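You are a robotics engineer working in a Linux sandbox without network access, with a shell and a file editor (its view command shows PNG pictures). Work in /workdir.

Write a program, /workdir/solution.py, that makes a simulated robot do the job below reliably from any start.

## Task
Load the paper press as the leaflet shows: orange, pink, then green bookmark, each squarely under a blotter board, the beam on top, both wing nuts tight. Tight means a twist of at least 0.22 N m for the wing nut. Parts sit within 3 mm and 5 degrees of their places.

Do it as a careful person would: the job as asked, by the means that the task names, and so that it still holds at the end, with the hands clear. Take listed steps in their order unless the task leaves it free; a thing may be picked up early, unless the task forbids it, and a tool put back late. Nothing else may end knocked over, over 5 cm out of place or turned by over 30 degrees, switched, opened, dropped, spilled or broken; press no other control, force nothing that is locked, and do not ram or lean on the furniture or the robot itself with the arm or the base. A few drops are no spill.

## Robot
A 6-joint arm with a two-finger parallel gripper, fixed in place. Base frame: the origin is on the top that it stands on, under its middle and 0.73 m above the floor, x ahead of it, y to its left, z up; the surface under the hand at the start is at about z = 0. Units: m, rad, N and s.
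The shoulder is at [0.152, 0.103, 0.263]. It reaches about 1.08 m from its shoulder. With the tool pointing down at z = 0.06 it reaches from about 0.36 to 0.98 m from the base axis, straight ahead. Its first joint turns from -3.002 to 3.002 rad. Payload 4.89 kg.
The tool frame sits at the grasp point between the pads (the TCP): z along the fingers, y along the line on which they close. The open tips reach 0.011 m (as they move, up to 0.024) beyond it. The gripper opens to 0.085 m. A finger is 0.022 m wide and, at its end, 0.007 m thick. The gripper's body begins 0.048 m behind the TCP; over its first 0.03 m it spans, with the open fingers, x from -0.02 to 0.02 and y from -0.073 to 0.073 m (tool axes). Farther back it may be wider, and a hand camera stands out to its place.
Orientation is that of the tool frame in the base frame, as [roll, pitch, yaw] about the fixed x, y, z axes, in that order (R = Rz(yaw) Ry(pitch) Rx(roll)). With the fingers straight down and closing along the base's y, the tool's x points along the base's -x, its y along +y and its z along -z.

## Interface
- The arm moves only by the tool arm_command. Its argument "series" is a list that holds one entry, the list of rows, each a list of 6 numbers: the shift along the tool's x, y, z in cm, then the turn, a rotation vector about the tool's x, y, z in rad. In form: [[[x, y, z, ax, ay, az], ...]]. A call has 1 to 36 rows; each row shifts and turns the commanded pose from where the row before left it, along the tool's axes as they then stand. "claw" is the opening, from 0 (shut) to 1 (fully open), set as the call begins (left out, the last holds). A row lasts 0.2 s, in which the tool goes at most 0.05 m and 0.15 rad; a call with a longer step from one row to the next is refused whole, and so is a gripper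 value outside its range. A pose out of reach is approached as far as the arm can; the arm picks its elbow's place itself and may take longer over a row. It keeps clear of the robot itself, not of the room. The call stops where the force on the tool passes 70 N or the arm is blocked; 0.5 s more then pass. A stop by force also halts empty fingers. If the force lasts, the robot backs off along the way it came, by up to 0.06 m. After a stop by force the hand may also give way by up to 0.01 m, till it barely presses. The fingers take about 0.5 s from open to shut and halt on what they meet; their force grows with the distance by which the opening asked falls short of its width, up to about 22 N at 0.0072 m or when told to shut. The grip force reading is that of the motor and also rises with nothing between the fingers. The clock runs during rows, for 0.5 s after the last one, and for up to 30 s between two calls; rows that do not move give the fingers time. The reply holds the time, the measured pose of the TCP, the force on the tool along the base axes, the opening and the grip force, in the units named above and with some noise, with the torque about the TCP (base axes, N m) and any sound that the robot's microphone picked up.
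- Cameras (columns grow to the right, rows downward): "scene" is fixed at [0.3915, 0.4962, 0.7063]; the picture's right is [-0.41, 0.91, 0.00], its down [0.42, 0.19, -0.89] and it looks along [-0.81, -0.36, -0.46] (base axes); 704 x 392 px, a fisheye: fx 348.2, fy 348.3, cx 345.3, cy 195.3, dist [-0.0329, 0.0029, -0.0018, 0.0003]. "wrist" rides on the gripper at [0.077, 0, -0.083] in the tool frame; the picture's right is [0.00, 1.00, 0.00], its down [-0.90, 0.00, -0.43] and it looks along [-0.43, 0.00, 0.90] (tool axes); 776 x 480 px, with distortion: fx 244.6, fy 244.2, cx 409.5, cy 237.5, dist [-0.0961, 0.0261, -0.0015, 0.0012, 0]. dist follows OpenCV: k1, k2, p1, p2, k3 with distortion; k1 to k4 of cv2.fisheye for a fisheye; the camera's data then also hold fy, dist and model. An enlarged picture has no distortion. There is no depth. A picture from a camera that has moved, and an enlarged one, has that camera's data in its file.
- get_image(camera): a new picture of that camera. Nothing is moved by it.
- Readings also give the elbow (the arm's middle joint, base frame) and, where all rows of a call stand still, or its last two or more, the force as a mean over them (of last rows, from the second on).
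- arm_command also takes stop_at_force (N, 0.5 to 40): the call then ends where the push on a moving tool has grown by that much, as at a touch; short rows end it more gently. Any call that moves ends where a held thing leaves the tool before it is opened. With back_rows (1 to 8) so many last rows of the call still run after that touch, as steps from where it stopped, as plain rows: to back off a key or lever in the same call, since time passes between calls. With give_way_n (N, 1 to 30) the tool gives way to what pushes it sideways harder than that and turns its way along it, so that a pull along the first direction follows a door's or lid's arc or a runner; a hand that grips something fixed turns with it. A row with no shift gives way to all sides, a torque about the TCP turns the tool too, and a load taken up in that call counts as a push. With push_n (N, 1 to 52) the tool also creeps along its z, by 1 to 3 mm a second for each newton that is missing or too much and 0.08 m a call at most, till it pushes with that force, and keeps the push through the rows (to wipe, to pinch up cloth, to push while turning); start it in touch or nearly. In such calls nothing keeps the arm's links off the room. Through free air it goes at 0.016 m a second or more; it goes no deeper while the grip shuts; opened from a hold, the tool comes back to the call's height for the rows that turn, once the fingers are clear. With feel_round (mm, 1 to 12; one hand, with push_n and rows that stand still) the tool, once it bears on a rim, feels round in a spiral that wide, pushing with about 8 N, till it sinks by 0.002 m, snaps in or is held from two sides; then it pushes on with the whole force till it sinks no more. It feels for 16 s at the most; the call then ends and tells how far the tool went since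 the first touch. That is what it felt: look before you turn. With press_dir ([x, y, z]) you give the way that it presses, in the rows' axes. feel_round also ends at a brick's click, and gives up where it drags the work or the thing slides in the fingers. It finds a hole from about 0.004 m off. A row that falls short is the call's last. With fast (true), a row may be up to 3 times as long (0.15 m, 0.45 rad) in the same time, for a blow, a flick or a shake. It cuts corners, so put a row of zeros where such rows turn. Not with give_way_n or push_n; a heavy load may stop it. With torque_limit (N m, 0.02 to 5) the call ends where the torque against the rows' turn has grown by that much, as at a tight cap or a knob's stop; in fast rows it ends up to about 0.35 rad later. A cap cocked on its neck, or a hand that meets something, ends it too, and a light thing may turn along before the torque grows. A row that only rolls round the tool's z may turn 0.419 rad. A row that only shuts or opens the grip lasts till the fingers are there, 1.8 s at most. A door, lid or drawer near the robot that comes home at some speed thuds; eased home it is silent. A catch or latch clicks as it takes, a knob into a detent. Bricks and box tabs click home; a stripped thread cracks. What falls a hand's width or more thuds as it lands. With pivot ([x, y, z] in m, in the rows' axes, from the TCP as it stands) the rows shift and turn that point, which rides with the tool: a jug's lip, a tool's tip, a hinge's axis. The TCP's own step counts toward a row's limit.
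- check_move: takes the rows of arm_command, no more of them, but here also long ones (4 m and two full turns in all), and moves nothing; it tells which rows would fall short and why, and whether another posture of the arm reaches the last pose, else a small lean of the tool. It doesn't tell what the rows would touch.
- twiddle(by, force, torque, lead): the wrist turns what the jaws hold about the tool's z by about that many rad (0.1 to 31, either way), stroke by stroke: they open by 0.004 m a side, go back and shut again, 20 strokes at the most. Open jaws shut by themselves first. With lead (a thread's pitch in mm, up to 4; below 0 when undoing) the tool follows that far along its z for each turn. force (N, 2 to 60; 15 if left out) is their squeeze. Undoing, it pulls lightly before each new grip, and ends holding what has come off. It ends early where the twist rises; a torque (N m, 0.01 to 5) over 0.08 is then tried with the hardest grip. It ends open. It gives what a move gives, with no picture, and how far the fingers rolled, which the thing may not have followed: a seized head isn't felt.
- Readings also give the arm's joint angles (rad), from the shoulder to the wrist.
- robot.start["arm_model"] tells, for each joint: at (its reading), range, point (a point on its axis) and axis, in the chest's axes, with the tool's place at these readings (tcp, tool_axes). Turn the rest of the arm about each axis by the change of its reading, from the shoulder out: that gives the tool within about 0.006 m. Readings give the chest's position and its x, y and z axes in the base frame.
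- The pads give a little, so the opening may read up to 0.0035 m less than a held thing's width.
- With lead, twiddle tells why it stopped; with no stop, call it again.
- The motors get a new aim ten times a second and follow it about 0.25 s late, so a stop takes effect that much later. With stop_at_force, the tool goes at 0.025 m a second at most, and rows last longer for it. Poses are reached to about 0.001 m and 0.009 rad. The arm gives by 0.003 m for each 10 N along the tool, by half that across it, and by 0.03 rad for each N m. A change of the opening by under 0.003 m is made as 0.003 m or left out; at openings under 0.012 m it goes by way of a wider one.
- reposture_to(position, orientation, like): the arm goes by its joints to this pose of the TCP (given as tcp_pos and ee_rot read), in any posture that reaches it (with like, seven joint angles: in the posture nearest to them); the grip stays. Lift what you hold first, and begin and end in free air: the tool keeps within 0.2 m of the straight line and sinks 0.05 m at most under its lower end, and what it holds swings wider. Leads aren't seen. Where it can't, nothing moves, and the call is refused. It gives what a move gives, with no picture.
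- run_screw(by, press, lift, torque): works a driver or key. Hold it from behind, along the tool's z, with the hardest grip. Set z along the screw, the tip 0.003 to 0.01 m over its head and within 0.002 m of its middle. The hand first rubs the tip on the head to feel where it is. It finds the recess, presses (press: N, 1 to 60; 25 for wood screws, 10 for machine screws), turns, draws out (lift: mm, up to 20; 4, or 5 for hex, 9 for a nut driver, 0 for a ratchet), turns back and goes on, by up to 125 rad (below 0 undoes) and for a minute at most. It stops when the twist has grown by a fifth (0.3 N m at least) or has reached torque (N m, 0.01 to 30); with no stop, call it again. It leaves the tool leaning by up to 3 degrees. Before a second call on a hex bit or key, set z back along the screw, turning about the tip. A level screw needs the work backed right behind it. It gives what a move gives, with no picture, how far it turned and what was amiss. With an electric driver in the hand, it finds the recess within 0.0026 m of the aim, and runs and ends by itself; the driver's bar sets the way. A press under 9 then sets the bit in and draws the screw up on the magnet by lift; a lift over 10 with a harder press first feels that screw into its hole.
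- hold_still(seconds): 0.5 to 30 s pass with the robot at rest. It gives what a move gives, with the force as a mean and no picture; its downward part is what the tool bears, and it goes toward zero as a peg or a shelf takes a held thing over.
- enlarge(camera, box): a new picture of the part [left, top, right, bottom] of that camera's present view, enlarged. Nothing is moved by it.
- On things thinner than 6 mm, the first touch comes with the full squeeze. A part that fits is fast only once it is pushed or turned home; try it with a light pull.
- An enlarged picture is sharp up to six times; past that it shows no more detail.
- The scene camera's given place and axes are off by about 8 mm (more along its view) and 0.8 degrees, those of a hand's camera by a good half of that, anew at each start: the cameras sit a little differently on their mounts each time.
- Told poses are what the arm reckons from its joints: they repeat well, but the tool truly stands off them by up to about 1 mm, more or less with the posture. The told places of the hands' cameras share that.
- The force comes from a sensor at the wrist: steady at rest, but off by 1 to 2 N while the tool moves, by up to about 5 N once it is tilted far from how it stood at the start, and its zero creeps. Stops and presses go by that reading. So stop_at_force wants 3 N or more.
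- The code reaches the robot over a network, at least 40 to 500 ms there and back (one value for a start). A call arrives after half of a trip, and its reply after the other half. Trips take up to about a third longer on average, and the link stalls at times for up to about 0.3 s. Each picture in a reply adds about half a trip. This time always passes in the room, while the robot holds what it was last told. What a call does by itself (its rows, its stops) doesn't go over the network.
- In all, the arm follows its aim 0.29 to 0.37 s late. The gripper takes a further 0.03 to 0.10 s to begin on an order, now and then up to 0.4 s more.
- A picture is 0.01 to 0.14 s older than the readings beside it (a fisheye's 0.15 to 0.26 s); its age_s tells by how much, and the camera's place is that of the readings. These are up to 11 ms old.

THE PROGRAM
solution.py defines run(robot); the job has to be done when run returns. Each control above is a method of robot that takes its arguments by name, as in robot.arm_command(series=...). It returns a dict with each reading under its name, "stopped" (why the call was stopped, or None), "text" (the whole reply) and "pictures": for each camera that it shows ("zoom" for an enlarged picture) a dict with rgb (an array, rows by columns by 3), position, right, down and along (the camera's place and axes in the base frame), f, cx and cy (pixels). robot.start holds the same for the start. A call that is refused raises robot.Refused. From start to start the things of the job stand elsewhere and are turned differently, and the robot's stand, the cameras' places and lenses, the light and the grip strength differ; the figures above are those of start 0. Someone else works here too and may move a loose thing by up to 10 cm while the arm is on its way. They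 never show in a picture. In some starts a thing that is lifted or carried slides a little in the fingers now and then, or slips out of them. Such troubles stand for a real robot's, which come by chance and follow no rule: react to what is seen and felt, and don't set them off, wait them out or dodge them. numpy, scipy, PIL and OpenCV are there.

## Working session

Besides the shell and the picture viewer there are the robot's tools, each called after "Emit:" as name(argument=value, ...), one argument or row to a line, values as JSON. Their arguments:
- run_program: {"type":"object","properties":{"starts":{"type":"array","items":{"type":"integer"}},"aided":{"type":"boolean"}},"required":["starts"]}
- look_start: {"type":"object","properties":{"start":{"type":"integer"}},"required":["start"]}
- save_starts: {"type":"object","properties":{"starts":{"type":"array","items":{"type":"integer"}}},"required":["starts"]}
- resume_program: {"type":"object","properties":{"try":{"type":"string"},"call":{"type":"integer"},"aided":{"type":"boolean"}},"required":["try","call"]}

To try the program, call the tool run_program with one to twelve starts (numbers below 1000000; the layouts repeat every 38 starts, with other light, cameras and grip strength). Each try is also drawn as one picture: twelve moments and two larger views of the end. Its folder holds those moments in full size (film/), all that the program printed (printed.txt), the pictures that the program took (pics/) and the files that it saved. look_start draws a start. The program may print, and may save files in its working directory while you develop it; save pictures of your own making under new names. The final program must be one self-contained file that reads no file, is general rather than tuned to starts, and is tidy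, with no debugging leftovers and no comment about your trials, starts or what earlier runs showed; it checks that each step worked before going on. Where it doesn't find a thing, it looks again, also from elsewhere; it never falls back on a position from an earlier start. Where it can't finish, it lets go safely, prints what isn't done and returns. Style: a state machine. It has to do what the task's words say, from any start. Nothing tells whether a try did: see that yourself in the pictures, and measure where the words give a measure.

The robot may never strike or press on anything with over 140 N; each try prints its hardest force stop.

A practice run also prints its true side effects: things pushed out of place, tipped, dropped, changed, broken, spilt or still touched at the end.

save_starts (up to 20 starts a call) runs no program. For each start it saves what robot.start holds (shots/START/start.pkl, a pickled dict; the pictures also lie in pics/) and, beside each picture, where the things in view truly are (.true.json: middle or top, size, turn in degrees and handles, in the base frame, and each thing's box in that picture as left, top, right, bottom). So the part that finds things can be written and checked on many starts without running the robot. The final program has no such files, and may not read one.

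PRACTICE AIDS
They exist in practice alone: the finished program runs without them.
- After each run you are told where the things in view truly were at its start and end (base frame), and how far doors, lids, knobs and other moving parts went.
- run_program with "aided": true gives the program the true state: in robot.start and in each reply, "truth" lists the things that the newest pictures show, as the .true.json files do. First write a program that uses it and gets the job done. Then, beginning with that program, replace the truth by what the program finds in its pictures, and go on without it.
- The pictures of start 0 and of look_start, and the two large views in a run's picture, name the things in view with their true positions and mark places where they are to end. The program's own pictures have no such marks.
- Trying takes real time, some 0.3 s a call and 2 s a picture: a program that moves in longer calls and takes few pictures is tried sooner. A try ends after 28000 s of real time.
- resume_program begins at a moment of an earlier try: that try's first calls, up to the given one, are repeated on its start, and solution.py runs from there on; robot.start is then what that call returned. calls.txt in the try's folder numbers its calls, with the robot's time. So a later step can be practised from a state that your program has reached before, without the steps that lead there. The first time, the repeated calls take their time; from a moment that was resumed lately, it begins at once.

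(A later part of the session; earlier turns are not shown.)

```bash
cd /workdir && cat src/10_geom.py src/40_arm.py
```

```text
import contextlib
import copy
import functools
import itertools

import cv2
import numpy as np

MM = 0.001
X, Y, Z = np.eye(3)

# Sizes of the parts: length, width, thickness.  A flat part's frame sits in the middle
# of its top face, x along it.  A nut's frame sits under its hub, x along the wings.
SIZE = {
    "base": (0.250, 0.090, 0.030),
    "board": (0.226, 0.056, 0.008),
    "beam": (0.230, 0.044, 0.018),
    "beam rest": (0.240, 0.110, 0.008),
    "orange": (0.150, 0.050, 0.002),
    "pink": (0.150, 0.050, 0.002),
    "green": (0.150, 0.050, 0.002),
}
BOOKMARKS = ("orange", "pink", "green")
NAMES = {"board": "blotter board", "beam": "beam", **{colour: f"{colour} bookmark" for colour in BOOKMARKS}}
STACK = ("orange", "board", "pink", "board", "green", "board", "beam")
OUTLINE = (0.152, 0.0503)       # the frame printed on each blotter
BASE_RIM = (0.2488, 0.0892)     # where the base's rounded edges show
STUD_X, STUD_TOP, STUD_R, HOLE_R = 0.097, 0.062, 0.004, 0.005
STUDS = np.array([(STUD_X, 0, STUD_TOP), (-STUD_X, 0, STUD_TOP)])
RAIL_TOP = 0.016
HUB_R, HUB_H = 0.009, 0.011
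WING_T = 0.0038
WING = MM * np.array([(6.0, 2.2), (13.0, 3.1), (20.0, 11.6), (20.5, 13.0), (20.5, 17.5), (20.2, 19.5),
                      (19.0, 21.2), (17.0, 22.0), (14.0, 22.0), (12.5, 21.5), (11.3, 20.5), (6.0, 10.5)])
NUT_MIDDLE = np.array([0, 0, 0.0105])
PITCH, LEAD_IN = 0.00125, 0.007         # a nut drops that far over its stud before the thread takes

FULL_OPENING = 0.085
WRIST_BACK = 0.242              # from the TCP back to the wrist's middle
CLEAR_HEIGHT = 0.13             # the TCP's height at which a held part passes over the studs
STILL = [0.0] * 6


# ---------------------------------------------------------------- geometry

def turn(rotvec):
    return cv2.Rodrigues(np.asarray(rotvec, float))[0]


def rotvec_of(rotation):
    return cv2.Rodrigues(np.ascontiguousarray(rotation))[0].ravel()


def pose(position=(0, 0, 0), rotation=None):
    frame = np.eye(4)
    frame[:3, 3] = position
    if rotation is not None:
        frame[:3, :3] = rotation
    return frame


def flat_pose(position, yaw):
    return pose(position, turn(Z * yaw))


def inverse(frame):
    return pose(-frame[:3, :3].T @ frame[:3, 3], frame[:3, :3].T)


def apply(frame, points):
    return np.asarray(points) @ frame[:3, :3].T + frame[:3, 3]


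def shifted(frame, offset):
    return pose(frame[:3, 3] + offset, frame[:3, :3])


def nudged(frame, change):
    """The frame after a small shift and turn along its own axes."""
    return frame @ pose(change[:3], turn(change[3:]))


def change_between(a, b):
    """The shift and turn along a's axes that lead to b."""
    step = inverse(a) @ b
    return np.concatenate([step[:3, 3], rotvec_of(step[:3, :3])])


def unit(vector):
    return vector / (np.linalg.norm(vector, axis=-1, keepdims=True) + 1e-12)


def rays_at(angles):
    return np.stack([np.cos(angles), np.sin(angles), 0 * angles], 1)


def wrap(angle, period=2 * np.pi):
    return (angle + period / 2) % period - period / 2


def yaw_of(frame):
    return np.arctan2(frame[1, 0], frame[0, 0])


def tilt_of(frame):
    return np.arccos(np.clip(frame[2, 2], -1, 1))


def apart(a, b):
    """Distance between two frames, seen from above."""
    return np.linalg.norm(a[:2, 3] - b[:2, 3])


def is_near(a, b, distance):
    """Whether two points are that near to each other, seen from above."""
    return np.linalg.norm(a[:2] - b[:2]) < distance


def same_way_round(frame, way=Y):
    """The parts look alike end for end; this is the frame whose x runs nearer to that way."""
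    return frame if frame[:3, 0] @ way >= 0 else frame @ flat_pose((0, 0, 0), np.pi)


def rotation_between(a, b):
    """The shortest turn that takes direction a to direction b."""
    axis = np.cross(a, b)
    return turn(unit(axis) * np.arctan2(np.linalg.norm(axis), a @ b))


def pointing_down(yaw, lean=0.0):
    """Tool axes with x (the camera's side) toward yaw; lean > 0 lowers the camera."""
    return turn(Z * yaw) @ np.diag([1.0, -1.0, -1.0]) @ turn(-Y * lean)


def box_corners(low, high):
    return np.array([(x, y, z) for x in (low[0], high[0]) for y in (low[1], high[1])
                     for z in (low[2], high[2])])


def part_box(kind):
    length, width, thickness = SIZE[kind]
    return (-length / 2, -width / 2, -thickness), (length / 2, width / 2, 0.0)


def around(frame, kind, margin):
    """The corners of a box that holds a flat part with a margin."""
    low, high = part_box(kind)
    return apply(frame, box_corners(np.subtract(low, (margin, margin, 0)), np.add(high, (margin, margin, 0))))


def around_press(frame):
    studs = box_corners((-0.105, -0.01, STUD_TOP), (0.105, 0.01, STUD_TOP))
    return np.vstack([around(frame, "base", 0.006), apply(frame, studs)])


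def stack_height(layers):
    return sum(SIZE[kind][2] for kind in STACK[:layers])


def gap_under(nut):
    """The room between the beam and a nut on its stud, given in the frame of the press."""
    return nut[2, 3] - stack_height(len(STACK))


def finger_reach(opening):
    """How far the fingertips stand beyond the TCP; they swing on an arc."""
    return np.sqrt(0.05715 ** 2 - (opening / 2 - 0.0049) ** 2) - 0.0326


def hand_boxes(opening):
    """The gripper as boxes (low corner, high corner) in the tool frame, pads first."""
    tip, inner = finger_reach(opening), opening / 2
    one_side = [((-0.011, inner, tip - 0.038), (0.011, inner + 0.0075, tip)),
                ((-0.008, inner, tip - 0.038), (0.008, inner + 0.016, tip - 0.020)),
                ((-0.014, inner, tip - 0.058), (0.014, inner + 0.032, tip - 0.038)),
                ((-0.020, 0.005, -0.080), (0.020, inner + 0.014, tip - 0.038)),
                ((-0.014, 0.020, -0.095), (0.014, max(0.069, inner + 0.032), tip - 0.058))]
    boxes = []
    for low, high in one_side:
        boxes += [(low, high), ((low[0], -high[1], low[2]), (high[0], -low[1], high[2]))]
    return boxes + [((-0.031, -0.040, -0.100), (0.031, 0.040, -0.062)),
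                    ((-0.038, -0.040, -0.150), (0.038, 0.040, -0.100))]


# ---------------------------------------------------------------- the arm

class Setback(Exception):
    """A step did not work out; the state machine decides what follows."""


def heading_and_swing(frame):
    """Splits a tool pose into the heading of its x and its lean away from straight down."""
    heading = np.arctan2(frame[1, 0] + frame[0, 1], frame[0, 0] - frame[1, 1])
    return heading, rotvec_of(pointing_down(heading).T @ frame[:3, :3])


class Arm:
    """Moves the tool, works the gripper and takes pictures with the hand camera."""

    def __init__(self, robot):
        self.robot, self.camera = robot, Camera()
        self.note(robot.start)
        self.aim = self.tool
        self.held = None        # the pose of a carried thing in the tool frame
        self.lost = None        # where a thing was when it last slipped
        model = robot.start["arm_model"]
        self.post = np.array(model["point"][0][:2])
        self.shoulder_height = robot.start["chest position"][2]
        self.side_offset = np.dot(model["axis"][1], np.subtract(model["tcp"], model["point"][0]))
        self.roll_zero = 0.0
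        self.roll_zero = self.roll - self.roll_at(self.tool)
        self.first_view = self.view_of(robot.start)

    def note(self, reply):
        roll, pitch, yaw = reply["ee_rot"]
        self.tool = pose(reply["tcp_pos"], turn(Z * yaw) @ turn(Y * pitch) @ turn(X * roll))
        self.opening, self.squeeze = reply["gripper_width"], reply["grip_force"]
        self.force, self.torque = np.array(reply["ft_force"]), np.array(reply["wrist_torque"])
        self.roll, self.stopped, self.text = reply["joint angles"][-1], reply["stopped"], reply["text"]

    @property
    def holds(self):
        return self.squeeze > 3 and self.opening > 0.002

    @property
    def load(self):
        return self.tool @ self.held

    def roll_at(self, frame):
        """About where the last joint stands with the tool at this pose."""
        wrist = apply(frame, (0, 0, -WRIST_BACK))[:2] - self.post
        bearing = np.arctan2(wrist[1], wrist[0]) - np.arcsin(min(self.side_offset / np.linalg.norm(wrist), 1))
        return wrap(bearing - heading_and_swing(frame)[0] + self.roll_zero)

    def rows(self, start, target, step=0.045, turn_step=0.14):
        """Rows along a straight line; the tool turns the way round that its last joint allows."""
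        (heading, swing), (last_heading, last_swing) = heading_and_swing(start), heading_and_swing(target)
        unrolled = self.roll_at(start) - self.roll_at(target)
        spin = unrolled + wrap(last_heading - heading - unrolled)
        shift = target[:3, 3] - start[:3, 3]
        count = int(np.ceil(max(np.linalg.norm(shift) / step,
                                (abs(spin) + np.linalg.norm(last_swing - swing)) / turn_step, 1)))
        frames = [pose(start[:3, 3] + t * shift,
                       pointing_down(heading + t * spin) @ turn(swing + t * (last_swing - swing)))
                  for t in np.linspace(0, 1, count + 1)]
        return [change_between(a, b) for a, b in zip(frames, frames[1:])]

    def path(self, targets, *limits):
        return [row for a, b in zip((self.aim, *targets), targets) for row in self.rows(a, b, *limits)]

    @staticmethod
    def series(rows):
        return [np.round(np.multiply(rows, (100, 100, 100, 1, 1, 1)), 6).tolist()]

    def command(self, rows, opening=None, **options):
        """Runs rows (in m and rad); tells whether they ran to their end."""
        if opening is not None:
            options["claw"] = float(np.clip(opening / FULL_OPENING, 0, 1))
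        for first in range(0, len(rows), 36):
            part = rows[first:first + 36]
            self.note(self.robot.arm_command(series=self.series(part), **options))
            for row in part:
                self.aim = nudged(self.aim, row)
            # The joints settle in small steps, so small errors are only partly believed.
            shift, twist = np.split(change_between(self.aim, self.tool), 2)
            self.aim = nudged(self.aim, [*shift * (0.7 if np.linalg.norm(shift) < 0.0015 else 1),
                                         *twist * (0.25 if np.linalg.norm(twist) < 0.014 else 1)])
            if self.held is not None and (not self.holds or "left the tool" in self.text):
                self.lost, self.held = self.load, None
                raise Setback("the held part slipped out of the fingers")
            if self.stopped or "out of reach" in self.text:
                return False
        return True

    def go(self, *targets, step=0.045, **options):
        return self.command(self.path(targets, step) + [STILL], **options)

    def reaches(self, *targets):
        """Whether the arm can go through these poses, asked without moving."""
        return "fall short" not in self.robot.check_move(series=self.series(self.path(targets, 0.2, 0.4)))["text"]

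    def is_at(self, target, tolerance):
        shift, twist = np.split(change_between(self.tool, target), 2)
        return np.linalg.norm(shift) < tolerance and np.linalg.norm(twist) < 0.007 + 3 * tolerance

    def move(self, *targets, tolerance=0.003, slack=0.004, **options):
        """Goes through free air and corrects until the last pose is met; it may end off it by slack."""
        for _ in range(4):
            if not self.go(*targets, **options):
                if self.stopped:
                    raise Setback(self.stopped.split(";")[0])
                break
            targets = targets[-1:]
            if self.is_at(targets[0], tolerance):
                return
        if not self.is_at(targets[-1], slack):
            raise Setback("a pose was not reached")

    def travel(self, target, **options):
        """Goes up, across above the studs, and down to a pose."""
        height = max(CLEAR_HEIGHT, min(self.tool[2, 3], target[2, 3]))
        over = [self.within_reach(shifted(frame, Z * (height - frame[2, 3])))
                for frame in (self.tool, target) if frame[2, 3] < height - 0.005]
        self.move(*over, target, **options)

    def visit(self, target, opening=None):
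        """Goes to a place to look from, or near it."""
        self.travel(self.within_reach(target), slack=0.12, opening=opening)

    def way_in(self, grip):
        """The poses by which the open hand comes to a grip: from above, then along its fingers."""
        near = grip @ pose((0, 0, -0.04))
        return self.within_reach(shifted(near, 0.06 * Z)), near

    def can_come_to(self, grip):
        return abs(self.roll_at(grip)) < 2.95 and self.reaches(*self.way_in(grip), grip @ pose((0, 0, 0.001)))

    def come_to(self, grip, opening, short):
        """Goes most of the way to a grip."""
        above, near = self.way_in(grip)
        self.travel(above, opening=opening)
        self.move(near, grip @ pose((0, 0, -short)), step=0.03, tolerance=0.0008)

    def lift(self, height, force=9):
        """Raises a gripped thing gently, and no further if it is caught."""
        if self.feel(shifted(self.tool, height * Z), force + max(self.force[2], 0), 0.005):
            raise Setback("the part is caught and cannot be lifted")

    def swing_toward(self, place):
        """Turns the arm round its post, which keeps the elbow off the robot's own mast."""
        offset, way = self.tool[:3, 3] - (*self.post, 0), place - (*self.post, 0)
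        angle = wrap(np.arctan2(way[1], way[0]) - np.arctan2(offset[1], offset[0]))
        self.go(*[shifted(self.tool, turn(Z * part) @ offset - offset) for part in np.linspace(0, angle, 6)[1:]])

    def feel(self, target, force=5.0, step=0.004):
        """Goes slowly toward a pose; tells whether something was touched on the way."""
        self.go(target, step=step, stop_at_force=force)
        return bool(self.stopped)

    def roll_by(self, angle, step=0.4, **options):
        """Turns the tool about its own axis; tells whether it got all the way."""
        count = int(np.ceil(abs(angle) / step))
        return self.command([(0, 0, 0, 0, 0, angle / max(count, 1))] * count + [STILL], **options)

    def within_reach(self, frame):
        """The pose, moved in or out where the wrist would be too far from the post or too near."""
        wrist = apply(frame, (0, 0, -WRIST_BACK)) - (*self.post, self.shoulder_height)
        radius = np.linalg.norm(wrist[:2])
        farthest = 0.1 + np.sqrt(0.79 ** 2 - wrist[2] ** 2)
        return shifted(frame, unit(wrist * (1, 1, 0)) * (np.clip(radius, 0.295, farthest) - radius))

    def grip(self, opening):
        self.command([STILL] * 3, opening)

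    def let_go(self, opening):
        self.held = None
        self.command([(0, 0, -0.0005, 0, 0, 0)])
        self.grip(opening)

    def view_of(self, reply):
        picture = reply["pictures"].get("zoom") or reply["pictures"]["wrist"]
        crept = self.camera.compare(picture["position"], self.tool)
        self.tool, self.aim = shifted(self.tool, crept), shifted(self.aim, crept)
        return View(picture, self.camera, self.tool, self.opening)

    def look(self):
        return self.view_of(self.robot.get_image(camera="wrist"))

    def zoom(self, points):
        """An enlarged picture that holds these points."""
        then = self.first_view
        pixels = then.project(apply(then.tool @ inverse(self.tool), points))
        limit = np.array(then.rgb.shape[1::-1]) - 1
        low, high = np.clip(pixels.min(0) - 4, 0, limit - 80), np.clip(pixels.max(0) + 4, 80, limit)
        spare = np.maximum(80 - (high - low), 0) / 2
        box = np.concatenate([np.maximum(low - spare, 0), np.minimum(high + spare, limit)])
        return self.view_of(self.robot.enlarge(camera="wrist", box=[int(v) for v in box]))
```

```bash
cd /workdir && cat src/20_vision.py
```

```text
# ---------------------------------------------------------------- pictures

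class Camera:
    """What is learnt about the hand camera: its error on the mount, its colour cast,
    and the offset of its told places from the tool's readings."""

    def __init__(self):
        self.mount, self.cast, self.offset = np.zeros(6), np.zeros(3), np.zeros(3)
        self.terms, self.gaps = 0.2 * np.eye(5)[:2], np.zeros(2)

    def compare(self, position, tool):
        """Takes note of a told place; gives how far the tool has crept since its reading."""
        self.terms = np.vstack([self.terms, np.hstack([np.eye(3)[:, :2], tool[:3, :3]])])
        self.gaps = np.append(self.gaps, position - tool[:3, 3])
        solution = np.linalg.lstsq(self.terms, self.gaps, rcond=None)[0]
        self.offset[:2] = solution[:2]
        return self.gaps[-3:] - self.terms[-3:] @ solution


class View:
    """One picture of the hand camera, with the tool's pose when it was taken."""

    def __init__(self, picture, camera, tool, opening):
        self.camera, self.tool = camera, tool
        self.rgb = np.asarray(picture["rgb"], np.float32)
        left, _, right = np.linalg.svd(np.array([picture[k] for k in ("right", "down", "along")]).T)
        self.told = pose(picture["position"], left @ right)
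        self.focal = np.array([picture["f"], picture.get("fy", picture["f"])], float)
        self.centre = np.array([picture["cx"], picture["cy"]], float) - 0.5
        self.dist = picture.get("dist")
        self.hidden = np.zeros(self.rgb.shape[:2], np.uint8)
        for low, high in hand_boxes(opening)[:-1]:
            self.hide(apply(tool, box_corners(low, high)))

    @property
    def frame(self):
        return nudged(shifted(self.told, -self.camera.offset), self.camera.mount)

    def project(self, points):
        local = apply(inverse(self.frame), points)
        xy = np.clip(local[..., :2] / np.maximum(local[..., 2:], 1e-3), -4, 4)
        if self.dist is not None:
            k1, k2, p1, p2, k3 = self.dist
            x, y = xy[..., 0], xy[..., 1]
            r2 = x * x + y * y
            gain = 1 + r2 * (k1 + r2 * (k2 + r2 * k3))
            xy = np.stack([x * gain + 2 * p1 * x * y + p2 * (r2 + 2 * x * x),
                           y * gain + p1 * (r2 + 2 * y * y) + 2 * p2 * x * y], -1)
        return xy * self.focal + self.centre

    def sample(self, image, pixels):
        grid = np.asarray(pixels, np.float32).reshape(len(pixels), -1, 2)
        values = cv2.remap(image, grid, None, cv2.INTER_LINEAR, borderMode=cv2.BORDER_REPLICATE)
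        return values.reshape(pixels.shape[:-1] + image.shape[2:])

    def hide(self, points):
        """Marks what a convex body covers in the picture."""
        blends = np.linspace(0, 1, 5)[:, None, None, None]
        points = (points[:, None] * blends + points[None] * (1 - blends)).reshape(-1, 3)
        hull = cv2.convexHull(np.round(self.project(points)).astype(np.int32))
        cv2.fillConvexPoly(self.hidden, hull, 1)
        cv2.polylines(self.hidden, [hull], True, 1, 5)

    def sees(self, pixels, margin=3):
        height, width = self.hidden.shape
        inside = ((pixels >= margin) & (pixels <= (width - 1 - margin, height - 1 - margin))).all(-1)
        index = np.clip(np.round(pixels), 0, (width - 1, height - 1)).astype(int)
        return inside & (self.hidden[index[..., 1], index[..., 0]] == 0)

    def colour(self, rgb):
        """Logarithmic colour without the camera's cast."""
        return np.log(rgb + 8) - self.camera.cast

    def levels(self, rgb):
        """Colour on a scale that ends at 255 where the picture is overexposed."""
        return rgb * 255 / np.clip(np.percentile(self.rgb[::4, ::4], 99.5, axis=(0, 1)), 238, 255)

    def from_above(self, middle, half, height, step):
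        """The plane at that height, redrawn as a map: colours, what is seen, the points."""
        xs, ys = (np.arange(c - h, c + h, step) for c, h in zip(middle[:2], np.broadcast_to(half, 2)))
        points = np.stack([*np.meshgrid(xs, ys), np.full((len(ys), len(xs)), height)], -1)
        pixels = self.project(points)
        blur = 0.45 * step * self.focal[0] / max(self.frame[2, 3] - height, 0.05)
        smooth = cv2.GaussianBlur(self.rgb, (0, 0), max(blur, 0.5))
        return self.sample(smooth, pixels), self.sees(pixels), points


# ---------------------------------------------------------------- edge models

STEP, LINE = 0, 1
GLARE = "glare"


class Edges:
    """Points on a flat part's edges, each with the way off the part's face, its sort
    (a step in colour or a printed line) and the side or hole that it belongs to."""

    def __init__(self):
        self.rows, self.groups = [], 0

    def add(self, points, ways, sort, span):
        for point, way in zip(points, ways):
            self.rows.append((*point, *way, sort, span, self.groups))
        self.groups += 1
        table = np.array(self.rows)
        self.points, self.ways = table[:, :3], table[:, 3:6]
        self.sort, self.span, self.group = table[:, 6], table[:, 7], table[:, 8].astype(int)
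        return self

    def rectangle(self, length, width, sort=STEP):
        for way, along, reach, run, count in ((Y, X, width, length, 22), (X, Y, length, width, 10)):
            steps = np.linspace(-1, 1, count)[:, None] * (run / 2 - 0.005)
            for side in (-1, 1):
                self.add(side * way * reach / 2 + steps * along, [side * way] * count, sort, 1.8)
        return self

    def circles(self, x, y, z, radius, outward):
        rays = rays_at(np.arange(12) * np.pi / 6)
        for side in (-1, 1):
            self.add((side * x, y, z) + radius * rays, rays if outward else -rays, STEP, 0.4)
        return self

    def seen_in(self, view, frame):
        """The points, their pixels, the normals there and the pixels for each mm."""
        world, ways = apply(frame, self.points), self.ways @ frame[:3, :3].T
        pixels = view.project(world)
        along = view.project(world + MM * np.cross(frame[:3, 2], ways)) - pixels
        across = view.project(world + MM * ways) - pixels
        normals = unit(along[:, ::-1] * (1, -1))
        scale = (across * normals).sum(1)
        return (self.points, pixels, normals * np.sign(scale)[:, None], np.abs(scale) + 1e-6,
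                along * self.span[:, None], self.sort, self.group)


MODEL = {kind: Edges().rectangle(*SIZE[kind][:2]) for kind in SIZE}
MODEL["base"] = Edges().rectangle(*BASE_RIM).rectangle(*OUTLINE, LINE)
MODEL["board"].rectangle(*OUTLINE, LINE).circles(STUD_X, 0, 0, HOLE_R, False)
MODEL["beam"].circles(STUD_X, 0, 0, HOLE_R, False)
MODEL["outline"] = Edges().rectangle(*OUTLINE, LINE)


class PressEdges(Edges):
    """The base's rim, as far as a stack of that height leaves it in sight, and the tops of the studs."""

    def __init__(self, height):
        super().__init__()
        self.height = height
        self.rectangle(*BASE_RIM).circles(STUD_X, 0, STUD_TOP, 0.00305, True)

    def seen_in(self, view, frame):
        eye = apply(inverse(frame), view.frame[:3, 3])
        hidden = np.zeros(len(self.points), bool)
        for z in np.linspace(0, self.height, 6):
            passing = self.points + (eye - self.points) * z / eye[2]
            hidden |= (np.abs(passing[:, :2]) < (0.117, 0.031 if z < 0.032 else 0.025)).all(1)
        hidden &= self.points[:, 2] == 0
        return tuple(column[~hidden] for column in super().seen_in(view, frame))

    @staticmethod
    def merit(fit):
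        """The lesser of two shares that the picture bears out: of the long sides, of the ends and studs."""
        matches = fit.matches[0]
        agree, is_end = matches.agree(fit.frame, 0.8), matches.group >= 2
        return min(agree[part].sum() / max(matches.visible[part].sum(), 20) for part in (is_end, ~is_end))


class Matches:
    """Where the edges of a model are found in one picture, within reach (mm) of a pose."""

    def __init__(self, view, model, frame, reach):
        self.view = view
        self.points, pixels, self.normals, self.scale, along, self.sort, self.group = model.seen_in(view, frame)
        self.visible = view.sees(pixels)
        window = np.maximum(reach * self.scale, 1.5)
        limit = np.ceil(window[self.visible].max(initial=2)) + 8
        steps = np.arange(-limit, limit + 0.1, 0.5)
        grid = (pixels[:, None, None] + steps[:, None, None] * self.normals[:, None, None]
                + np.linspace(-1, 1, 5)[:, None] * along[:, None, None])
        profile = view.sample(view.rgb, grid).mean(2)
        profile = cv2.GaussianBlur(profile, (9, 1), 1.5)
        light = profile.mean(2)
        slope = np.gradient(profile, axis=1) * 2
        change = np.sqrt(slope.mean(2) ** 2 + 5 * slope.var(2))
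        side = int(np.clip(2.4 * np.median(self.scale), 4, 10))
        valley = np.minimum(np.roll(light, side, 1), np.roll(light, -side, 1)) - light
        is_line = (self.sort == LINE)[:, None]
        response = np.where(is_line, -light, change)
        strength = np.where(is_line, valley / 2, change)
        peak = (response >= np.roll(response, 1, 1)) & (response > np.roll(response, -1, 1))
        strength = np.where(peak & (np.abs(steps) <= window[:, None]), strength, 0)
        floor = 1.4 + 0.014 * light[:, len(steps) // 2]
        share = np.where(is_line, 0.8, 0.45)
        good = strength >= np.maximum(share * strength.max(1, keepdims=True), floor[:, None])
        first = np.clip(good.argmax(1), 1, len(steps) - 2)
        a, b, c = (response[np.arange(len(first)), first + k] for k in (-1, 0, 1))
        offset = steps[first] + 0.25 * (a - c) / np.minimum(a - 2 * b + c, -1e-6)
        self.found = self.visible & good.any(1)
        self.targets = pixels + np.where(self.found, offset, 0)[:, None] * self.normals

    def errors(self, frame):
        """How far each edge point lies off its find, in pixels."""
        return ((self.view.project(apply(frame, self.points)) - self.targets) * self.normals).sum(1)

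    def agree(self, frame, tolerance):
        return self.found & (np.abs(self.errors(frame)) < np.maximum(tolerance * self.scale, 0.9))


def robust_solve(errors_of, spreads, softness, rounds=4):
    """Parameters that make the errors small.  spreads tell how far each may stray from 0;
    errors well beyond softness count as outliers."""
    spreads = np.asarray(spreads, float)
    x, free = np.zeros(len(spreads)), np.flatnonzero(spreads)
    errors = errors_of(x)
    jacobian = np.stack([(errors_of(1e-5 * np.eye(len(x))[i]) - errors) / 1e-5 for i in free], 1)
    for _ in range(rounds):
        weights = 1 / (1 + (errors / softness) ** 2) ** 2
        normal = jacobian.T @ (jacobian * weights[:, None]) + np.diag(spreads[free] ** -2.0)
        x[free] -= np.linalg.solve(normal, jacobian.T @ (weights * errors) + x[free] / spreads[free] ** 2)
        errors = errors_of(x)
    return x


LYING = (0.02, 0.02, 0, 0, 0, 0.2)              # slides and turns in its plane only
LEVEL = (0.02, 0.02, 0.01, 0, 0, 0.2)           # and may lie higher or lower
FREE = (0.02, 0.02, 0.01, 0.1, 0.1, 0.2)
HELD = (0.02, 0.005, 0.01, 0.005, 0.1, 0.05)    # the pads leave it little room to roll


class Fit:
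    """A model laid on the pictures, with the share of its edges that they bear out."""

    def __init__(self, views, model, frame, freedom, reaches=(5, 3, 1.5, 1), tolerance=0.5):
        for reach in reaches:
            matches = [Matches(view, model, frame, reach) for view in views]
            softness = np.concatenate([np.maximum(0.5 * reach * m.scale, 0.7)[m.found] for m in matches])
            if len(softness) < 12:
                break
            frame = nudged(frame, robust_solve(
                lambda x: np.concatenate([m.errors(nudged(frame, x))[m.found] for m in matches]),
                freedom, softness))
        self.frame = frame
        self.matches = [Matches(view, model, frame, 1.2) for view in views]
        visible = np.concatenate([m.visible for m in self.matches])
        agree = np.concatenate([m.agree(frame, tolerance) for m in self.matches])
        group = np.concatenate([m.group for m in self.matches])
        self.seen = visible.mean() if len(visible) else 0.0
        plain = np.concatenate([m.sort == STEP for m in self.matches])      # a board's back has no print
        self.score = max(agree.sum() / max(visible.sum(), 1), 0.8 * agree[plain].sum() / max(visible[plain].sum(), 1))
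        counts = np.bincount(group, visible)
        shares = np.bincount(group, agree) / np.maximum(counts, 1)
        self.sides, self.rim = shares[counts > 4], shares[:4][counts[:4] > 4]


# ---------------------------------------------------------------- finding flat parts

def edge_field(rgb, seen):
    """Edge strength (0 to 1) times the doubled direction of the edge, as two planes."""
    colour = np.log(rgb + 12)
    colour = 3 * colour - 2 * colour.mean(2, keepdims=True)
    dx, dy = (cv2.Sobel(colour, cv2.CV_32F, i, 1 - i) / 8 for i in (1, 0))
    field = np.stack([(dx * dx - dy * dy).mean(2), (2 * dx * dy).mean(2)], -1)
    field /= (dx * dx + dy * dy).mean(2)[..., None] + 0.025 ** 2
    field *= cv2.erode(seen.astype(np.uint8), np.ones((3, 3)))[..., None]
    return cv2.GaussianBlur(field, (0, 0), 1.0)


def search(view, model, middle, half, height, count):
    """Likely poses of a part that lies flat at about that height, the best first."""
    step = 0.002
    rgb, seen, points = view.from_above(middle, np.add(half, 0.13), height, step)
    field = edge_field(rgb, seen)
    size = [cv2.getOptimalDFTSize(n + 70) for n in seen.shape]
    spectrum = np.fft.fft2(field[..., 0] + 1j * field[..., 1], size)
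    weight = 1 / np.sqrt(np.bincount(model.group))[model.group]
    best, best_yaw = np.full(seen.shape, -1.0), np.zeros(seen.shape)
    for yaw in np.radians(np.arange(0, 180, 2.5)):
        rotation = turn(Z * yaw)
        spots = np.round(model.points @ rotation.T / step).astype(int)
        ways = model.ways @ rotation.T
        pattern = np.zeros(size, np.complex64)
        np.add.at(pattern, (spots[:, 1], spots[:, 0]), weight * (ways[:, 0] + 1j * ways[:, 1]) ** 2)
        score = np.fft.ifft2(spectrum * np.fft.fft2(pattern).conj()).real[:seen.shape[0], :seen.shape[1]]
        best_yaw[score > best] = yaw
        best = np.maximum(best, score)
    best[(np.abs(points[..., :2] - middle[:2]) > half).any(-1)] = -1
    poses = []
    for _ in range(count):
        row, column = np.unravel_index(best.argmax(), best.shape)
        poses.append(flat_pose(points[row, column], best_yaw[row, column]))
        cv2.circle(best, (int(column), int(row)), 5, -1, -1)
    return poses


def bookmark_kind(view, rgb):
    """The bookmark that most of these pixels speak for; GLARE if they are washed out; else None."""
    levels = view.levels(rgb)
    telling = (levels[:, 1] < 248) | (levels[:, 2] < 242)
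    (red, green, blue), (r, g, b) = view.colour(rgb[telling]).T, levels[telling].T
    clipped = levels[telling].max(1) > 248      # these keep only a faint tint
    votes = {"green": np.where(clipped, g - np.maximum(r, b) > 8, (green - red > 0.06) & (2 * green - red - blue > 0.1)),
             "pink": np.where(clipped, (r - g > 8) & (b - g > 4), (red - green > 0.06) & (blue - green > 0.04)),
             "orange": np.where(clipped, (r - g > -5) & (g - b > 8),
                                (red - green > -0.02) & (red - blue > 0.35) & (green - blue > 0.15))}
    kind = max(votes, key=lambda name: votes[name].sum())
    if votes[kind].sum() > max(0.4 * telling.sum(), 2):
        return kind
    return GLARE if telling.mean() < 0.1 else None


def face_pixels(view, frame, xs, ys):
    """What the picture shows at a grid of points on a part's top face."""
    pixels = view.project(apply(frame, [(x, y, 0) for x in xs for y in ys]))
    return view.sample(view.rgb, pixels)[view.sees(pixels)]


def face_colours(view, frame, xs, ys):
    return view.colour(face_pixels(view, frame, xs, ys))


def shows_blotter(view, frame):
    """Whether the blue of a blotter shows just inside any edge of a bookmark's outline."""
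    along, across = np.linspace(-0.07, 0.07, 29), np.linspace(-0.02, 0.02, 17)
    for xs, ys in ((along, [-0.0225]), (along, [0.0225]), ([-0.0725], across), ([0.0725], across)):
        rgb = face_pixels(view, frame, xs, ys)
        red, green, blue = view.colour(rgb).T
        bluish = (rgb[:, 2] > rgb[:, 1] + 2) & ((blue - green > 0.12) | (rgb[:, 2] > 248)) & (green - red > 0.03)
        if bluish.sum() > 0.35 * len(xs) * len(ys):
            return True
    return False


def looks_like(kind, view, frame, trusted=False):
    """Whether the colours inside a fitted outline are those of that kind of part.  A trusted
    bookmark passes where its colour is washed out."""
    face = face_pixels(view, frame, np.linspace(-0.068, 0.068, 15), np.linspace(-0.018, 0.018, 5))
    if len(face) < 15:
        return False
    shade, (red, green, blue) = bookmark_kind(view, face), view.colour(face).T
    if kind in BOOKMARKS and shade == GLARE:
        # Green is the last one left, and no blotter goes on beyond its ends.
        beyond = face_pixels(view, frame, (-0.079, 0.079), np.linspace(-0.018, 0.018, 9))
        return trusted or (kind == BOOKMARKS[-1] and (beyond[:, 2] < 220).sum() > 13)
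    if kind in BOOKMARKS:
        return shade == kind
    if kind in ("base", "board"):
        return shade == GLARE or (shade is None and np.median(blue - red) > -0.15)
    return kind != "beam" or np.median(red - green) > -0.03


def has_all_edges(view, kind, frame, trusted):
    """Whether the picture shows an edge along each side of a bookmark's place; one that lies off its place
    covers a side of the printed frame.  A trusted bookmark needs no edge where the picture is washed out."""
    matches = Matches(view, MODEL[kind], frame, 2.4)
    washed_out = view.levels(view.sample(view.rgb, matches.targets))[:, 1] > 245
    telling = matches.visible & ~(washed_out & trusted)
    count, found = (np.bincount(matches.group, marks) for marks in (telling, telling & matches.found))
    return (found > 0.6 * count)[count > 4].all()


def has_holes(view, frame):
    """Whether the picture is dark where a board or the beam has its holes."""
    spots = np.array([-0.0015, 0, 0.0015])
    ends = [(face_colours(view, frame, x + spots, spots), face_colours(view, frame, x + spots, (-0.012, 0.012)))
            for x in (-STUD_X, STUD_X)]
    return all(np.median(hole) < np.median(wood) - 0.2 for hole, wood in ends if len(hole) and len(wood))


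def convincing(kind, view, fit):
    if fit.seen < 0.5 or len(fit.rim) < 3 or not looks_like(kind, view, fit.frame):
        return False
    if kind in BOOKMARKS:
        return fit.score > 0.72 and fit.rim.min() > 0.3 and not shows_blotter(view, fit.frame)
    outlined = (fit.rim < 0.3).sum() <= 1 and (fit.score > 0.6 or fit.rim.mean() > 0.8)
    return outlined and (kind == "base" or has_holes(view, fit.frame) or (kind == "board" and fit.score > 0.78))


def fit_part(views, kind, seed):
    """A flat part fitted from a seed: level where that suits the pictures, else aslant."""
    level = Fit(views, MODEL[kind], seed, LEVEL)
    if level.score > 0.88 or kind == "base":
        return level
    starts = [level.frame] + [seed @ pose(rotation=turn(X * roll)) for roll in (0.6, -0.6, 0.3, -0.3)]
    aslant = max((Fit(views, MODEL[kind], start, FREE, (8, 5, 5, 3, 1.5, 1)) for start in starts), key=lambda fit: fit.score)
    return aslant if aslant.score > level.score + 0.1 else level


def likeliest_place(view, kind, frame):
    """The frame, unless a place close by suits the picture clearly better: the edges of a
    bookmark that lies askew are easily mixed up with the frame printed under it."""
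    seeds = [frame] + search(view, MODEL[kind], frame[:3, 3], 0.025, frame[2, 3], 6)
    given, *rivals = (Fit([view], MODEL[kind], seed, LYING, (3, 1.5, 1)) for seed in seeds)
    best = max(rivals, key=lambda fit: fit.score)
    return same_way_round(best.frame, frame[:3, 0]) if best.score > max(given.score + 0.06, 0.8) else frame


def find_parts(view, kind, middle, half, heights):
    """All parts of a kind that the picture shows around a place, the clearest first."""
    fits = [fit_part([view], kind, seed) for height in heights
            for seed in search(view, MODEL[kind], np.asarray(middle), half, height, 12)
            if looks_like(kind, view, seed)]
    distinct = []
    for fit in sorted(fits, key=lambda fit: -fit.score):
        if (convincing(kind, view, fit) and -0.006 < fit.frame[2, 3] < 0.11
                and all(apart(fit.frame, other) > 0.025 for other in distinct)):
            distinct.append(same_way_round(fit.frame))
    return distinct


def colour_cast(view, middle):
    """The camera's colour cast, taken from the grey top around a place."""
    rgb, seen, _ = view.from_above(middle, (0.3, 0.4), 0, 0.004)
    colour = np.log(rgb[seen] + 8)
    return np.median(colour - colour.mean(1, keepdims=True), 0)


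def calibrate(camera, views, frame):
    """Finds the camera's error on its mount from pictures of the base's printed outline taken
    from several sides.  Gives the base's pose, or None where the pictures disagree."""
    matches, height = [], SIZE["base"][2]
    for view in views:
        seeds = search(view, MODEL["base"], frame[:3, 3], 0.03, height, 4)
        seeds = [Fit([view], MODEL["base"], same_way_round(seed, frame[:3, 0]), FREE, (8, 5, 3)).frame
                 for seed in seeds]
        best = max((Fit([view], MODEL["outline"], seed, FREE, (3, 1.5, 1)) for seed in seeds),
                   key=lambda fit: fit.score)
        if best.score > 0.8 and best.seen > 0.8 and best.sides.min() > 0.5:
            matches += best.matches
    if len(matches) < len(views) - 1:
        return None
    spreads = np.array([0.02, 0.02, 0.03, 0.04, 0.04, 0.04, 0.1, 0.1, 0.0005, 0, 0, 0.5])
    for softness in (50, 10, 2, 1, 1):
        mount = camera.mount.copy()
        frame = pose((*frame[:2, 3], height), frame[:3, :3])

        def errors_of(x):
            camera.mount = mount + x[:6]
            return np.concatenate([m.errors(nudged(frame, x[6:]))[m.found] for m in matches])

        x = robust_solve(errors_of, spreads, softness)
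        camera.mount, frame = mount + x[:6], nudged(frame, x[6:])
    return frame if all(m.agree(frame, 0.8).mean() > 0.7 for m in matches) else None
```

```bash
cd /workdir && cat src/50_plan.py dev/trace.py dev/x_stop.py dev/lg.sh dev/sub.py; ls runs | tail -30
```

```text
# ---------------------------------------------------------------- room for the hand

CAMERA_BOX = ((0.03, -0.024, -0.125), (0.095, 0.024, -0.078))
WRIST_BOXES = [((-0.04, -0.04, -0.19), (0.04, 0.04, -0.15)), ((-0.055, -0.055, -0.29), (0.055, 0.055, -0.19))]
BACK_LIMIT = (pose((0.455, 0, 0), turn(Y * 0.35)), (0, -2, -0.1), (0.2, 2, 0.29))      # keeps off the leaflet's slope
TIP_FLATS = np.array([(-0.0205, 0, 0.0155), (0.0205, 0, 0.0155)])       # where a nut's wings are widest
NUT_SPAN = 0.041
STANDING_LEAN = -1.2        # the tool's lean as it stands a nut on the table
FALLS_UPRIGHT = 0.4         # a nut let go at up to this tilt surely drops onto its hub


def box_surface(low, high, spacing):
    axes = [np.linspace(a, b, int(np.ceil((b - a) / spacing)) + 1) for a, b in zip(low, high)]
    points = np.stack(np.meshgrid(*axes), -1).reshape(-1, 3)
    return points[(np.isclose(points, low) | np.isclose(points, high)).any(1)]


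@functools.lru_cache
def hand_points(opening):
    boxes = hand_boxes(opening) + [CAMERA_BOX] + WRIST_BOXES
    return np.vstack([box_surface(low, high, 0.004 if high[2] > 0 else 0.007 if high[2] > -0.07 else 0.02)
                      for low, high in boxes])


def clearance(points, boxes):
    """About the least distance from the points to the boxes (frame, low corner, high corner)."""
    least = 1.0
    for frame, low, high in boxes:
        local = apply(inverse(frame), points)
        beyond = np.maximum(low - local, local - high).T
        least = min(least, np.maximum(np.maximum(beyond[0], beyond[1]), beyond[2]).min())
        if least < 0:
            break
    return least


def room_for(hand, grip, obstacles):
    """The least room that the hand has as it comes in to a pose."""
    room = clearance(apply(grip, hand), obstacles)
    return room if room < 0 else min(room, clearance(apply(grip @ pose((0, 0, -0.02)), hand), obstacles))


def box_under(frame, kind, margin=0.0):
    """A flat part with all that is under it."""
    low, high = part_box(kind)
    return frame, (low[0], low[1] - margin, -0.2), (high[0], high[1] + margin, 0)


def post_box(frame, x, y, radius, top):
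    return frame, (x - radius, y - radius, -0.05), (x + radius, y + radius, top)


def nut_box(place):
    return pose(place), (-0.022, -0.022, -0.03), (0.022, 0.022, 0.013)


def is_upright(nut):
    return tilt_of(nut) < 0.3


class NutGrip:
    """A way to take a nut: from wing tip to wing tip, or across the wings merely to move it."""

    def __init__(self, nut, quarter, skew, lean, slide, depth, gap):
        self.by_tips, self.upright = quarter % 2 == 1, is_upright(nut)
        axes = pointing_down(yaw_of(nut) + quarter * np.pi / 2 + skew, lean)
        points = apply(nut, NUT_POINTS)
        across = points @ axes[:, 1]
        self.span = np.ptp(across)
        self.opening, reach = round(self.span + gap, 3), finger_reach(self.span)
        holds = apply(nut, TIP_FLATS if self.by_tips else [(0, 0, 0.008 if self.upright else 0.021)])
        middle = holds.mean(0)
        tool = pose(middle + axes @ (slide, across.min() + self.span / 2 - middle @ axes[:, 1], depth - reach), axes)
        lowest = apply(tool, [(x, 0, reach) for x in (-0.011, 0.011)])[:, 2].min()
        floor = max(points[:, 2].min(), -0.002)
        self.tool = shifted(tool, Z * max(floor + 0.001 - lowest, 0))
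        self.grazes = holds[:, 2].min() < floor + 0.005       # then the fingertips feel for the floor
        self.held = inverse(self.tool) @ nut
        holds = apply(inverse(self.tool), holds)
        bite = reach + WING_T / 2 - holds[:, 2].max()
        self.holds = bite > 0.0015 and np.abs(holds[:, 0]).max() < 0.0105
        self.stands_it = self.by_tips and self.held[0, 2] > 0.3     # the wings point to the camera's side
        left_over = tilt_of(pose(rotation=pointing_down(0, STANDING_LEAN)) @ self.held)
        # A nut that lies too far over to be stood up in one go is first laid on its side.
        self.parking_lean = STANDING_LEAN + (np.pi / 2 - left_over) * (left_over > FALLS_UPRIGHT + 0.2)
        self.merit = 150 * min(bite, 0.008) + 100 * gap - 10 * abs(skew)
        if self.upright:
            self.merit += 4 * self.by_tips - 10 * abs(lean) - 100 * abs(slide)
        else:
            self.merit += (self.stands_it * np.clip(2.5 - 3 * (left_over - FALLS_UPRIGHT), 0.5, 2.5)
                           - 2 * abs(lean) - 60 * abs(slide - 0.003 * self.stands_it))


def nut_grips(nut, obstacles):
    """The grips on a nut that touch nothing else, the best first; room adds to a grip's merit."""
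    choices = itertools.product(range(4), (0, 0.15, -0.15, 0.3, -0.3), (0, 0.2, -0.2, 0.35, -0.35, 0.55),
                                (0, -0.003, 0.003, -0.006, 0.006), (0.008, 0.004, 0), (0.008, 0.005))
    waiting = sorted((grip for grip in (NutGrip(nut, *choice) for choice in choices) if grip.holds),
                     key=lambda grip: grip.merit)
    free = []
    while waiting or free:
        if free and (not waiting or free[-1].merit >= waiting[-1].merit):
            yield free.pop()
            continue
        grip = waiting.pop()
        room = room_for(hand_points(grip.opening), grip.tool, obstacles)
        if room > 0.0003:
            grip.merit -= 500 * max(0.004 - room, 0)
            free = sorted(free + [grip], key=lambda grip: grip.merit)
# ---- dev tracing (not part of the final program)
import pickle as _pk, time as _t, traceback as _tb
_LOG=open('log.txt','w'); _SHOTS=[]
np.set_printoptions(precision=2,suppress=True,linewidth=200)
def _log(*a): print(*a,file=_LOG,flush=True)
def _fr(f): return '(%.1f %.1f %.1f|%.1f %.1f %.1f)'%(*(f[:3,3]*1e3),*np.degrees(rotvec_of(f[:3,:3] if f[2,2]>-.2 else f[:3,:3]@np.diag([1.,-1,-1]))))
def _sh(v):
    if isinstance(v,np.ndarray) and v.shape==(4,4): return _fr(v)
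    if isinstance(v,(float,np.floating)): return '%.4f'%v
    if isinstance(v,(list,tuple)): return '['+' '.join(_sh(x) for x in v[:6])+']'
    if isinstance(v,Fit): return 'Fit%s s%.2f seen%.2f %s'%(_fr(v.frame),v.score,v.seen,v.sides)
    if isinstance(v,np.ndarray) and v.shape==(3,): return str(np.round(v*1e3))
    if callable(v): return getattr(v,'__name__','fn')
    return str(v)[:60] if isinstance(v,(str,int,bool,np.ndarray,np.bool_,type(None))) else type(v).__name__
_note=Arm.note; _N=[0,0.]
def _note2(s,r):
    _note(s,r); _N[1]=r['time_s']
    extra=[l for l in r['text'].split('\n') if l.split(':')[0] not in ('time_s','tcp_pos','ee_rot','ft_force','wrist_torque','gripper_width','grip_force','joint angles','elbow','chest position','chest axes',"joints allow a turn about the tool's z of")]
    _log('      #%d t%.1f %s w%.1f g%.1f F%s Tz%.3f q6 %.2f %s'%(_N[0],r['time_s'],_fr(s.tool),s.opening*1e3,s.squeeze,s.force,s.torque[2],s.roll,' / '.join(extra)))
Arm.note=_note2
_vo=Arm.view_of
def _vo2(s,r):
    v=_vo(s,r); p=r['pictures'].get('zoom') or r['pictures']['wrist']; v.index=len(_SHOTS)
    _SHOTS.append(dict(pic={**p,'rgb':cv2.imencode('.png',np.asarray(p['rgb']))[1]},tool=s.tool.copy(),w=s.opening,mount=s.camera.mount.copy(),cast=s.camera.cast.copy(),offset=s.camera.offset.copy(),truth=r.get('truth'),call=_N[0]))
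    _log('      #%d picture %d'%(_N[0],v.index)); return v
Arm.view_of=_vo2
def _wrap(owner,name):
    f=getattr(owner,name) if not isinstance(owner,dict) else owner[name]
    def g(*a,**k):
        if not isinstance(owner,dict) and name not in _QUIET: _log('>',name,*[_sh(x) for x in a[1:]])
        t0=_t.process_time()
        try: r=f(*a,**k)
        except Setback as e: _log('  !',name,'SETBACK',e); raise
        except Exception: _log(_tb.format_exc()); raise
        x=''
        if name=='measure_held': x=_fr(a[0].arm.held)
        if name=='take_nut': g_=a[0].grip; x='tips %s stands %s span %.4f %s'%(g_.by_tips,g_.stands_it,g_.span,_fr(g_.tool))
        if name=='turn_nut': x=_fr(a[0].threaded[a[1]])
        if name=='check_press': x=_fr(a[0].press)
        _log('  <',name,_sh(r),x,'(%.1fs)'%(_t.process_time()-t0)); return r
    g.__name__=name
    if isinstance(owner,dict): owner[name]=g
    else: setattr(owner,name,g)
_QUIET=('way_clear','measure_held','check_press','press_is_unchanged','is_seated','is_outlined','brass_seen')
for _n,_f in list(vars(Job).items()):
    if callable(_f) and not _n.startswith('_') and _n not in ('seat','press_points','sightings','is_loose','grips_for','hover','overview','obstacles','stud','over_stud','press_boxes','fit_press','is_untried','is_wanted','choose','parking_poses','let_go','side_of','floor_at','forget_nut','brass_in','nut_views','in_lane','seated_tool'): _wrap(Job,_n)
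for _n in ('find_parts','calibrate','find_nut','fit_nut','brass_spots'): _wrap(globals(),_n)
class _Count:
    def __init__(s,r): s._r=r; s.start=r.start; s.Refused=r.Refused
    def __getattr__(s,n):
        def f(**k): _N[0]+=1; return getattr(s._r,n)(**k)
        return f
def _freeze(o):
    if isinstance(o,(Job,Arm,Camera,View,NutGrip)):
        d={k:_freeze(v) for k,v in vars(o).items() if k not in ('robot','overviews','rgb','hidden') and not (k=='camera' and isinstance(o,View)) and not callable(v)}
        return ('OBJ',type(o).__name__,d)
    return copy.deepcopy(o)
def _thaw(o):
    if isinstance(o,tuple) and len(o)==3 and isinstance(o[0],str) and o[0]=='OBJ':
        x=object.__new__(globals()[o[1]]); x.__dict__.update({k:_thaw(v) for k,v in o[2].items()}); return x
    return o
_STATES=[]; _RESUME=globals().get('_RESUME'); _JOB=[]
_init=Job.__init__
def _init2(s,robot):
    _JOB.append(s)
    if _RESUME is None: return _init(s,robot)
    class _NoArm:
        def __init__(s,r): pass
    A=globals()['Arm']; globals()['Arm']=_NoArm; _init(s,robot); globals()['Arm']=A
    s.__dict__.update(_thaw(_RESUME[2]).__dict__); a=s.arm; a.robot=robot; a.first_view.camera=a.camera; a.first_view.rgb=np.zeros((480,776,3)); _N[0]=_RESUME[0]
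    first=getattr(s,_RESUME[1])
    def once():
        del s.choose; return first
    s.choose=once
Job.__init__=_init2
def _state(name):
    f=getattr(Job,name)
    def g(s):
        _STATES.append((_N[0],name,_freeze(s))); _log('== STATE',name,'at call',_N[0]); return f(s)
    g.__name__=name; setattr(Job,name,g)
for _n in list(vars(Job)):
    if _n.split('_')[0] in ('find','take','lay','park','start','finish','recover','drag','carry_part','review','screw','tighten','put','slide','topple','draw','recount') and _n!='put_fingertips' or _n in ('check_layer','carry_part','check_nuts'): _state(_n)
_run=run
def run(robot):
    try: _run(_Count(robot))
    except Exception: _log(_tb.format_exc()); print(_tb.format_exc()[-500:])
    finally:
        _pk.dump(_SHOTS,open('shots.pkl','wb')); _pk.dump(_STATES,open('states.pkl','wb'))
def _reaches(s,*targets):
    t=s.robot.check_move(series=s.series(s.path(targets,0.2,0.4)))['text']; ok='fall short' not in t
    if not ok: _log('   unreachable',_fr(targets[-1]),t.replace('\n',' ')[:200])
    return ok
Arm.reaches=_reaches
# dev: stop once one more layer than at the start lies in the press
_choose_=Job.choose; _L0=[]
def _choose3(s):
    if not _L0: _L0.append(_thaw(_RESUME[2]).layers)
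    if s.layers>_L0[0]: return None
    return _choose_(s)
_choose3.__name__='choose'; Job.choose=_choose3
PATIENCE=30
#!/bin/bash
# lg.sh RUN from to [all] : log between two calls
awk -v a=$2 -v b=$3 -v all=$4 '{ if (match($0,/^ +#[0-9]+/)) { n=substr($0,RSTART,RLENGTH); gsub(/[ #]/,"",n); n+=0; isn=1 } else isn=0; if (n>=a && n<=b && (all!="" || !isn || $0 ~ /stopped|reach|heard|picture/)) print }' /workdir/runs/$1/log.txt | sed 's/the force on the tool changed by as much as was asked.*/FORCE/; s/; the commanded pose.*//; s/ mean force.*//; s/^ \+/ /' | cut -c1-200
def sub(p,*pairs):
    p='/workdir/'+p; s=open(p).read()
    for a,b in pairs:
        assert a in s,'MISSING: '+a
        s=s.replace(a,b)
    open(p,'w').write(s)
def between(p,a,b,new):
    """replace from marker a up to (not incl.) marker b"""
    p='/workdir/'+p; s=open(p).read(); i=s.index(a); j=s.index(b,i) if b else len(s)
    open(p,'w').write(s[:i]+new+s[j:])
038_start7
041_start42
041_start68
041_start76
042_start39
042_start41
042_start42
042_start49
042_start56
042_start60
042_start64
042_start68
042_start70
042_start73
042_start74
042_start75
043_start73
044_start116
044_start120
044_start122
044_start123
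044_start124
044_start127
044_start129
044_start130
044_start133
044_start39
044_start49
044_start64
045_start123
```

```bash
cd /workdir && bash dev/lg.sh 044_start123 140 215 | cut -c1-220 | head -120
```

```text
 #146 picture 43
 < measure_held 0.0005 (0.8 0.0 12.5|-0.1 -0.0 0.1) (0.1s)
 < take_part carry_part  (0.1s)
== STATE carry_part at call 146
> carry_part
> carry (140.7 -529.4 55.8|0.0 0.0 90.0)
 < way_clear True  (0.0s)
 < carry None  (0.0s)
 #149 picture 44
 < is_outlined True  (0.0s)
 < press_is_unchanged True  (0.1s)
 #150 picture 45
 < measure_held 0.0003 (0.6 0.1 12.4|-0.2 -0.1 0.1) (0.1s)
 < carry_part lay_part  (0.2s)
== STATE lay_part at call 150
> lay_part
> thread_part
> align 0.0640 [0. 0. 0.] (141.5 -529.8 124.2|0.2 -0.1 90.1) (245.6 -530.1 124.2|0.3 0.0 90.1)
 #153 picture 46
 < measure_held 0.0001 (0.6 0.1 12.4|-0.2 -0.1 0.1) (0.1s)
 < align None  (0.1s)
 #155 picture 47
 < measure_held 0.0000 (0.6 0.1 12.4|-0.2 -0.1 0.1) (0.1s)
 < thread_part None  (0.2s)
 < lay_part check_layer  (0.2s)
== STATE check_layer at call 158
> check_layer
 #160 picture 48
 < check_press View (245.6 -529.6 29.8|0.0 0.0 90.0) (0.1s)
 < is_outlined True  (0.0s)
 < is_seated True  (0.0s)
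 < check_layer choose  (0.1s)
== STATE find_part at call 160
> find_part
 < find_parts [(372.0 -281.2 20.4|0.0 0.0 93.0)]  (2.3s)
> inspect pink (372.0 -281.2 20.4|0.0 0.0 93.0)
 #162 picture 49
 #164 picture 50
 < inspect (371.4 -279.8 17.8|0.0 0.0 93.1)  (0.1s)
 < find_part take_part  (2.4s)
== STATE take_part at call 164
> take_part
 #173 picture 51
 < measure_held 0.0006 (-0.2 0.0 16.7|-0.2 -0.1 0.0) (0.1s)
 < take_part carry_part  (0.1s)
== STATE carry_part at call 173
> carry_part
> carry (140.6 -529.5 57.8|0.0 0.0 90.0)
 < way_clear True  (0.0s)
 #175 t267.8 (141.2 -354.2 74.2|0.1 -0.3 90.2) w45.6 g0.0 F[0.3 0.  0. ] Tz0.000 q6 -0.16 stopped in row 8: the held thing left the tool
 ! carry SETBACK the held part slipped out of the fingers
 ! carry_part SETBACK the held part slipped out of the fingers
== STATE recover at call 175
> recover
> release
 < release None  (0.0s)
 < recover choose  (0.0s)
== STATE find_part at call 177
> find_part
> inspect pink (141.3 -354.3 12.0|0.0 0.0 90.1)
 #179 picture 52
 #181 picture 53
 #182 picture 54
 < find_parts [(202.2 -329.8 20.4|0.0 0.0 90.3)]  (3.7s)
 #184 picture 55
 #186 picture 56
 < inspect (202.3 -329.7 19.9|0.0 0.0 90.3)  (4.3s)
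 < find_part take_part  (4.3s)
== STATE take_part at call 186
> take_part
 #192 t288.4 (202.3 -329.7 53.2|-0.2 -0.2 90.2) w45.6 g0.1 F[ 0.1 -0.1 -0.5] Tz-0.010 q6 0.02 stopped in row 4: the held thing left the tool
 ! take_part SETBACK the held part slipped out of the fingers
== STATE recover at call 192
> recover
> release
 < release None  (0.0s)
 < recover choose  (0.0s)
== STATE find_part at call 194
> find_part
> inspect pink (201.9 -329.0 12.0|0.0 0.0 90.3)
 #196 picture 57
 #198 picture 58
 < inspect (202.6 -328.9 19.8|0.0 0.0 90.1)  (0.1s)
 < find_part take_part  (0.1s)
== STATE take_part at call 198
> take_part
 #206 picture 59
 < measure_held 0.0009 (-24.5 0.1 15.7|-0.1 0.2 0.2) (0.1s)
 < take_part carry_part  (0.1s)
== STATE carry_part at call 206
> carry_part
> carry (140.6 -529.5 57.8|0.0 0.0 90.0)
 < way_clear True  (0.0s)
 < carry None  (0.0s)
 #209 picture 60
 < is_outlined True  (0.0s)
 < press_is_unchanged True  (0.1s)
 #210 picture 61
 < measure_held 0.0003 (-24.4 0.1 15.9|-0.1 0.2 0.1) (0.1s)
 < carry_part lay_part  (0.2s)
== STATE lay_part at call 210
> lay_part
> align 0.0080 [0 0 0] (245.5 -505.1 73.6|-0.1 0.3 90.1)
 #215 picture 62
 < measure_held 0.0096 (-24.2 1.2 17.8|-0.3 4.8 -2.7) (0.1s)
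```

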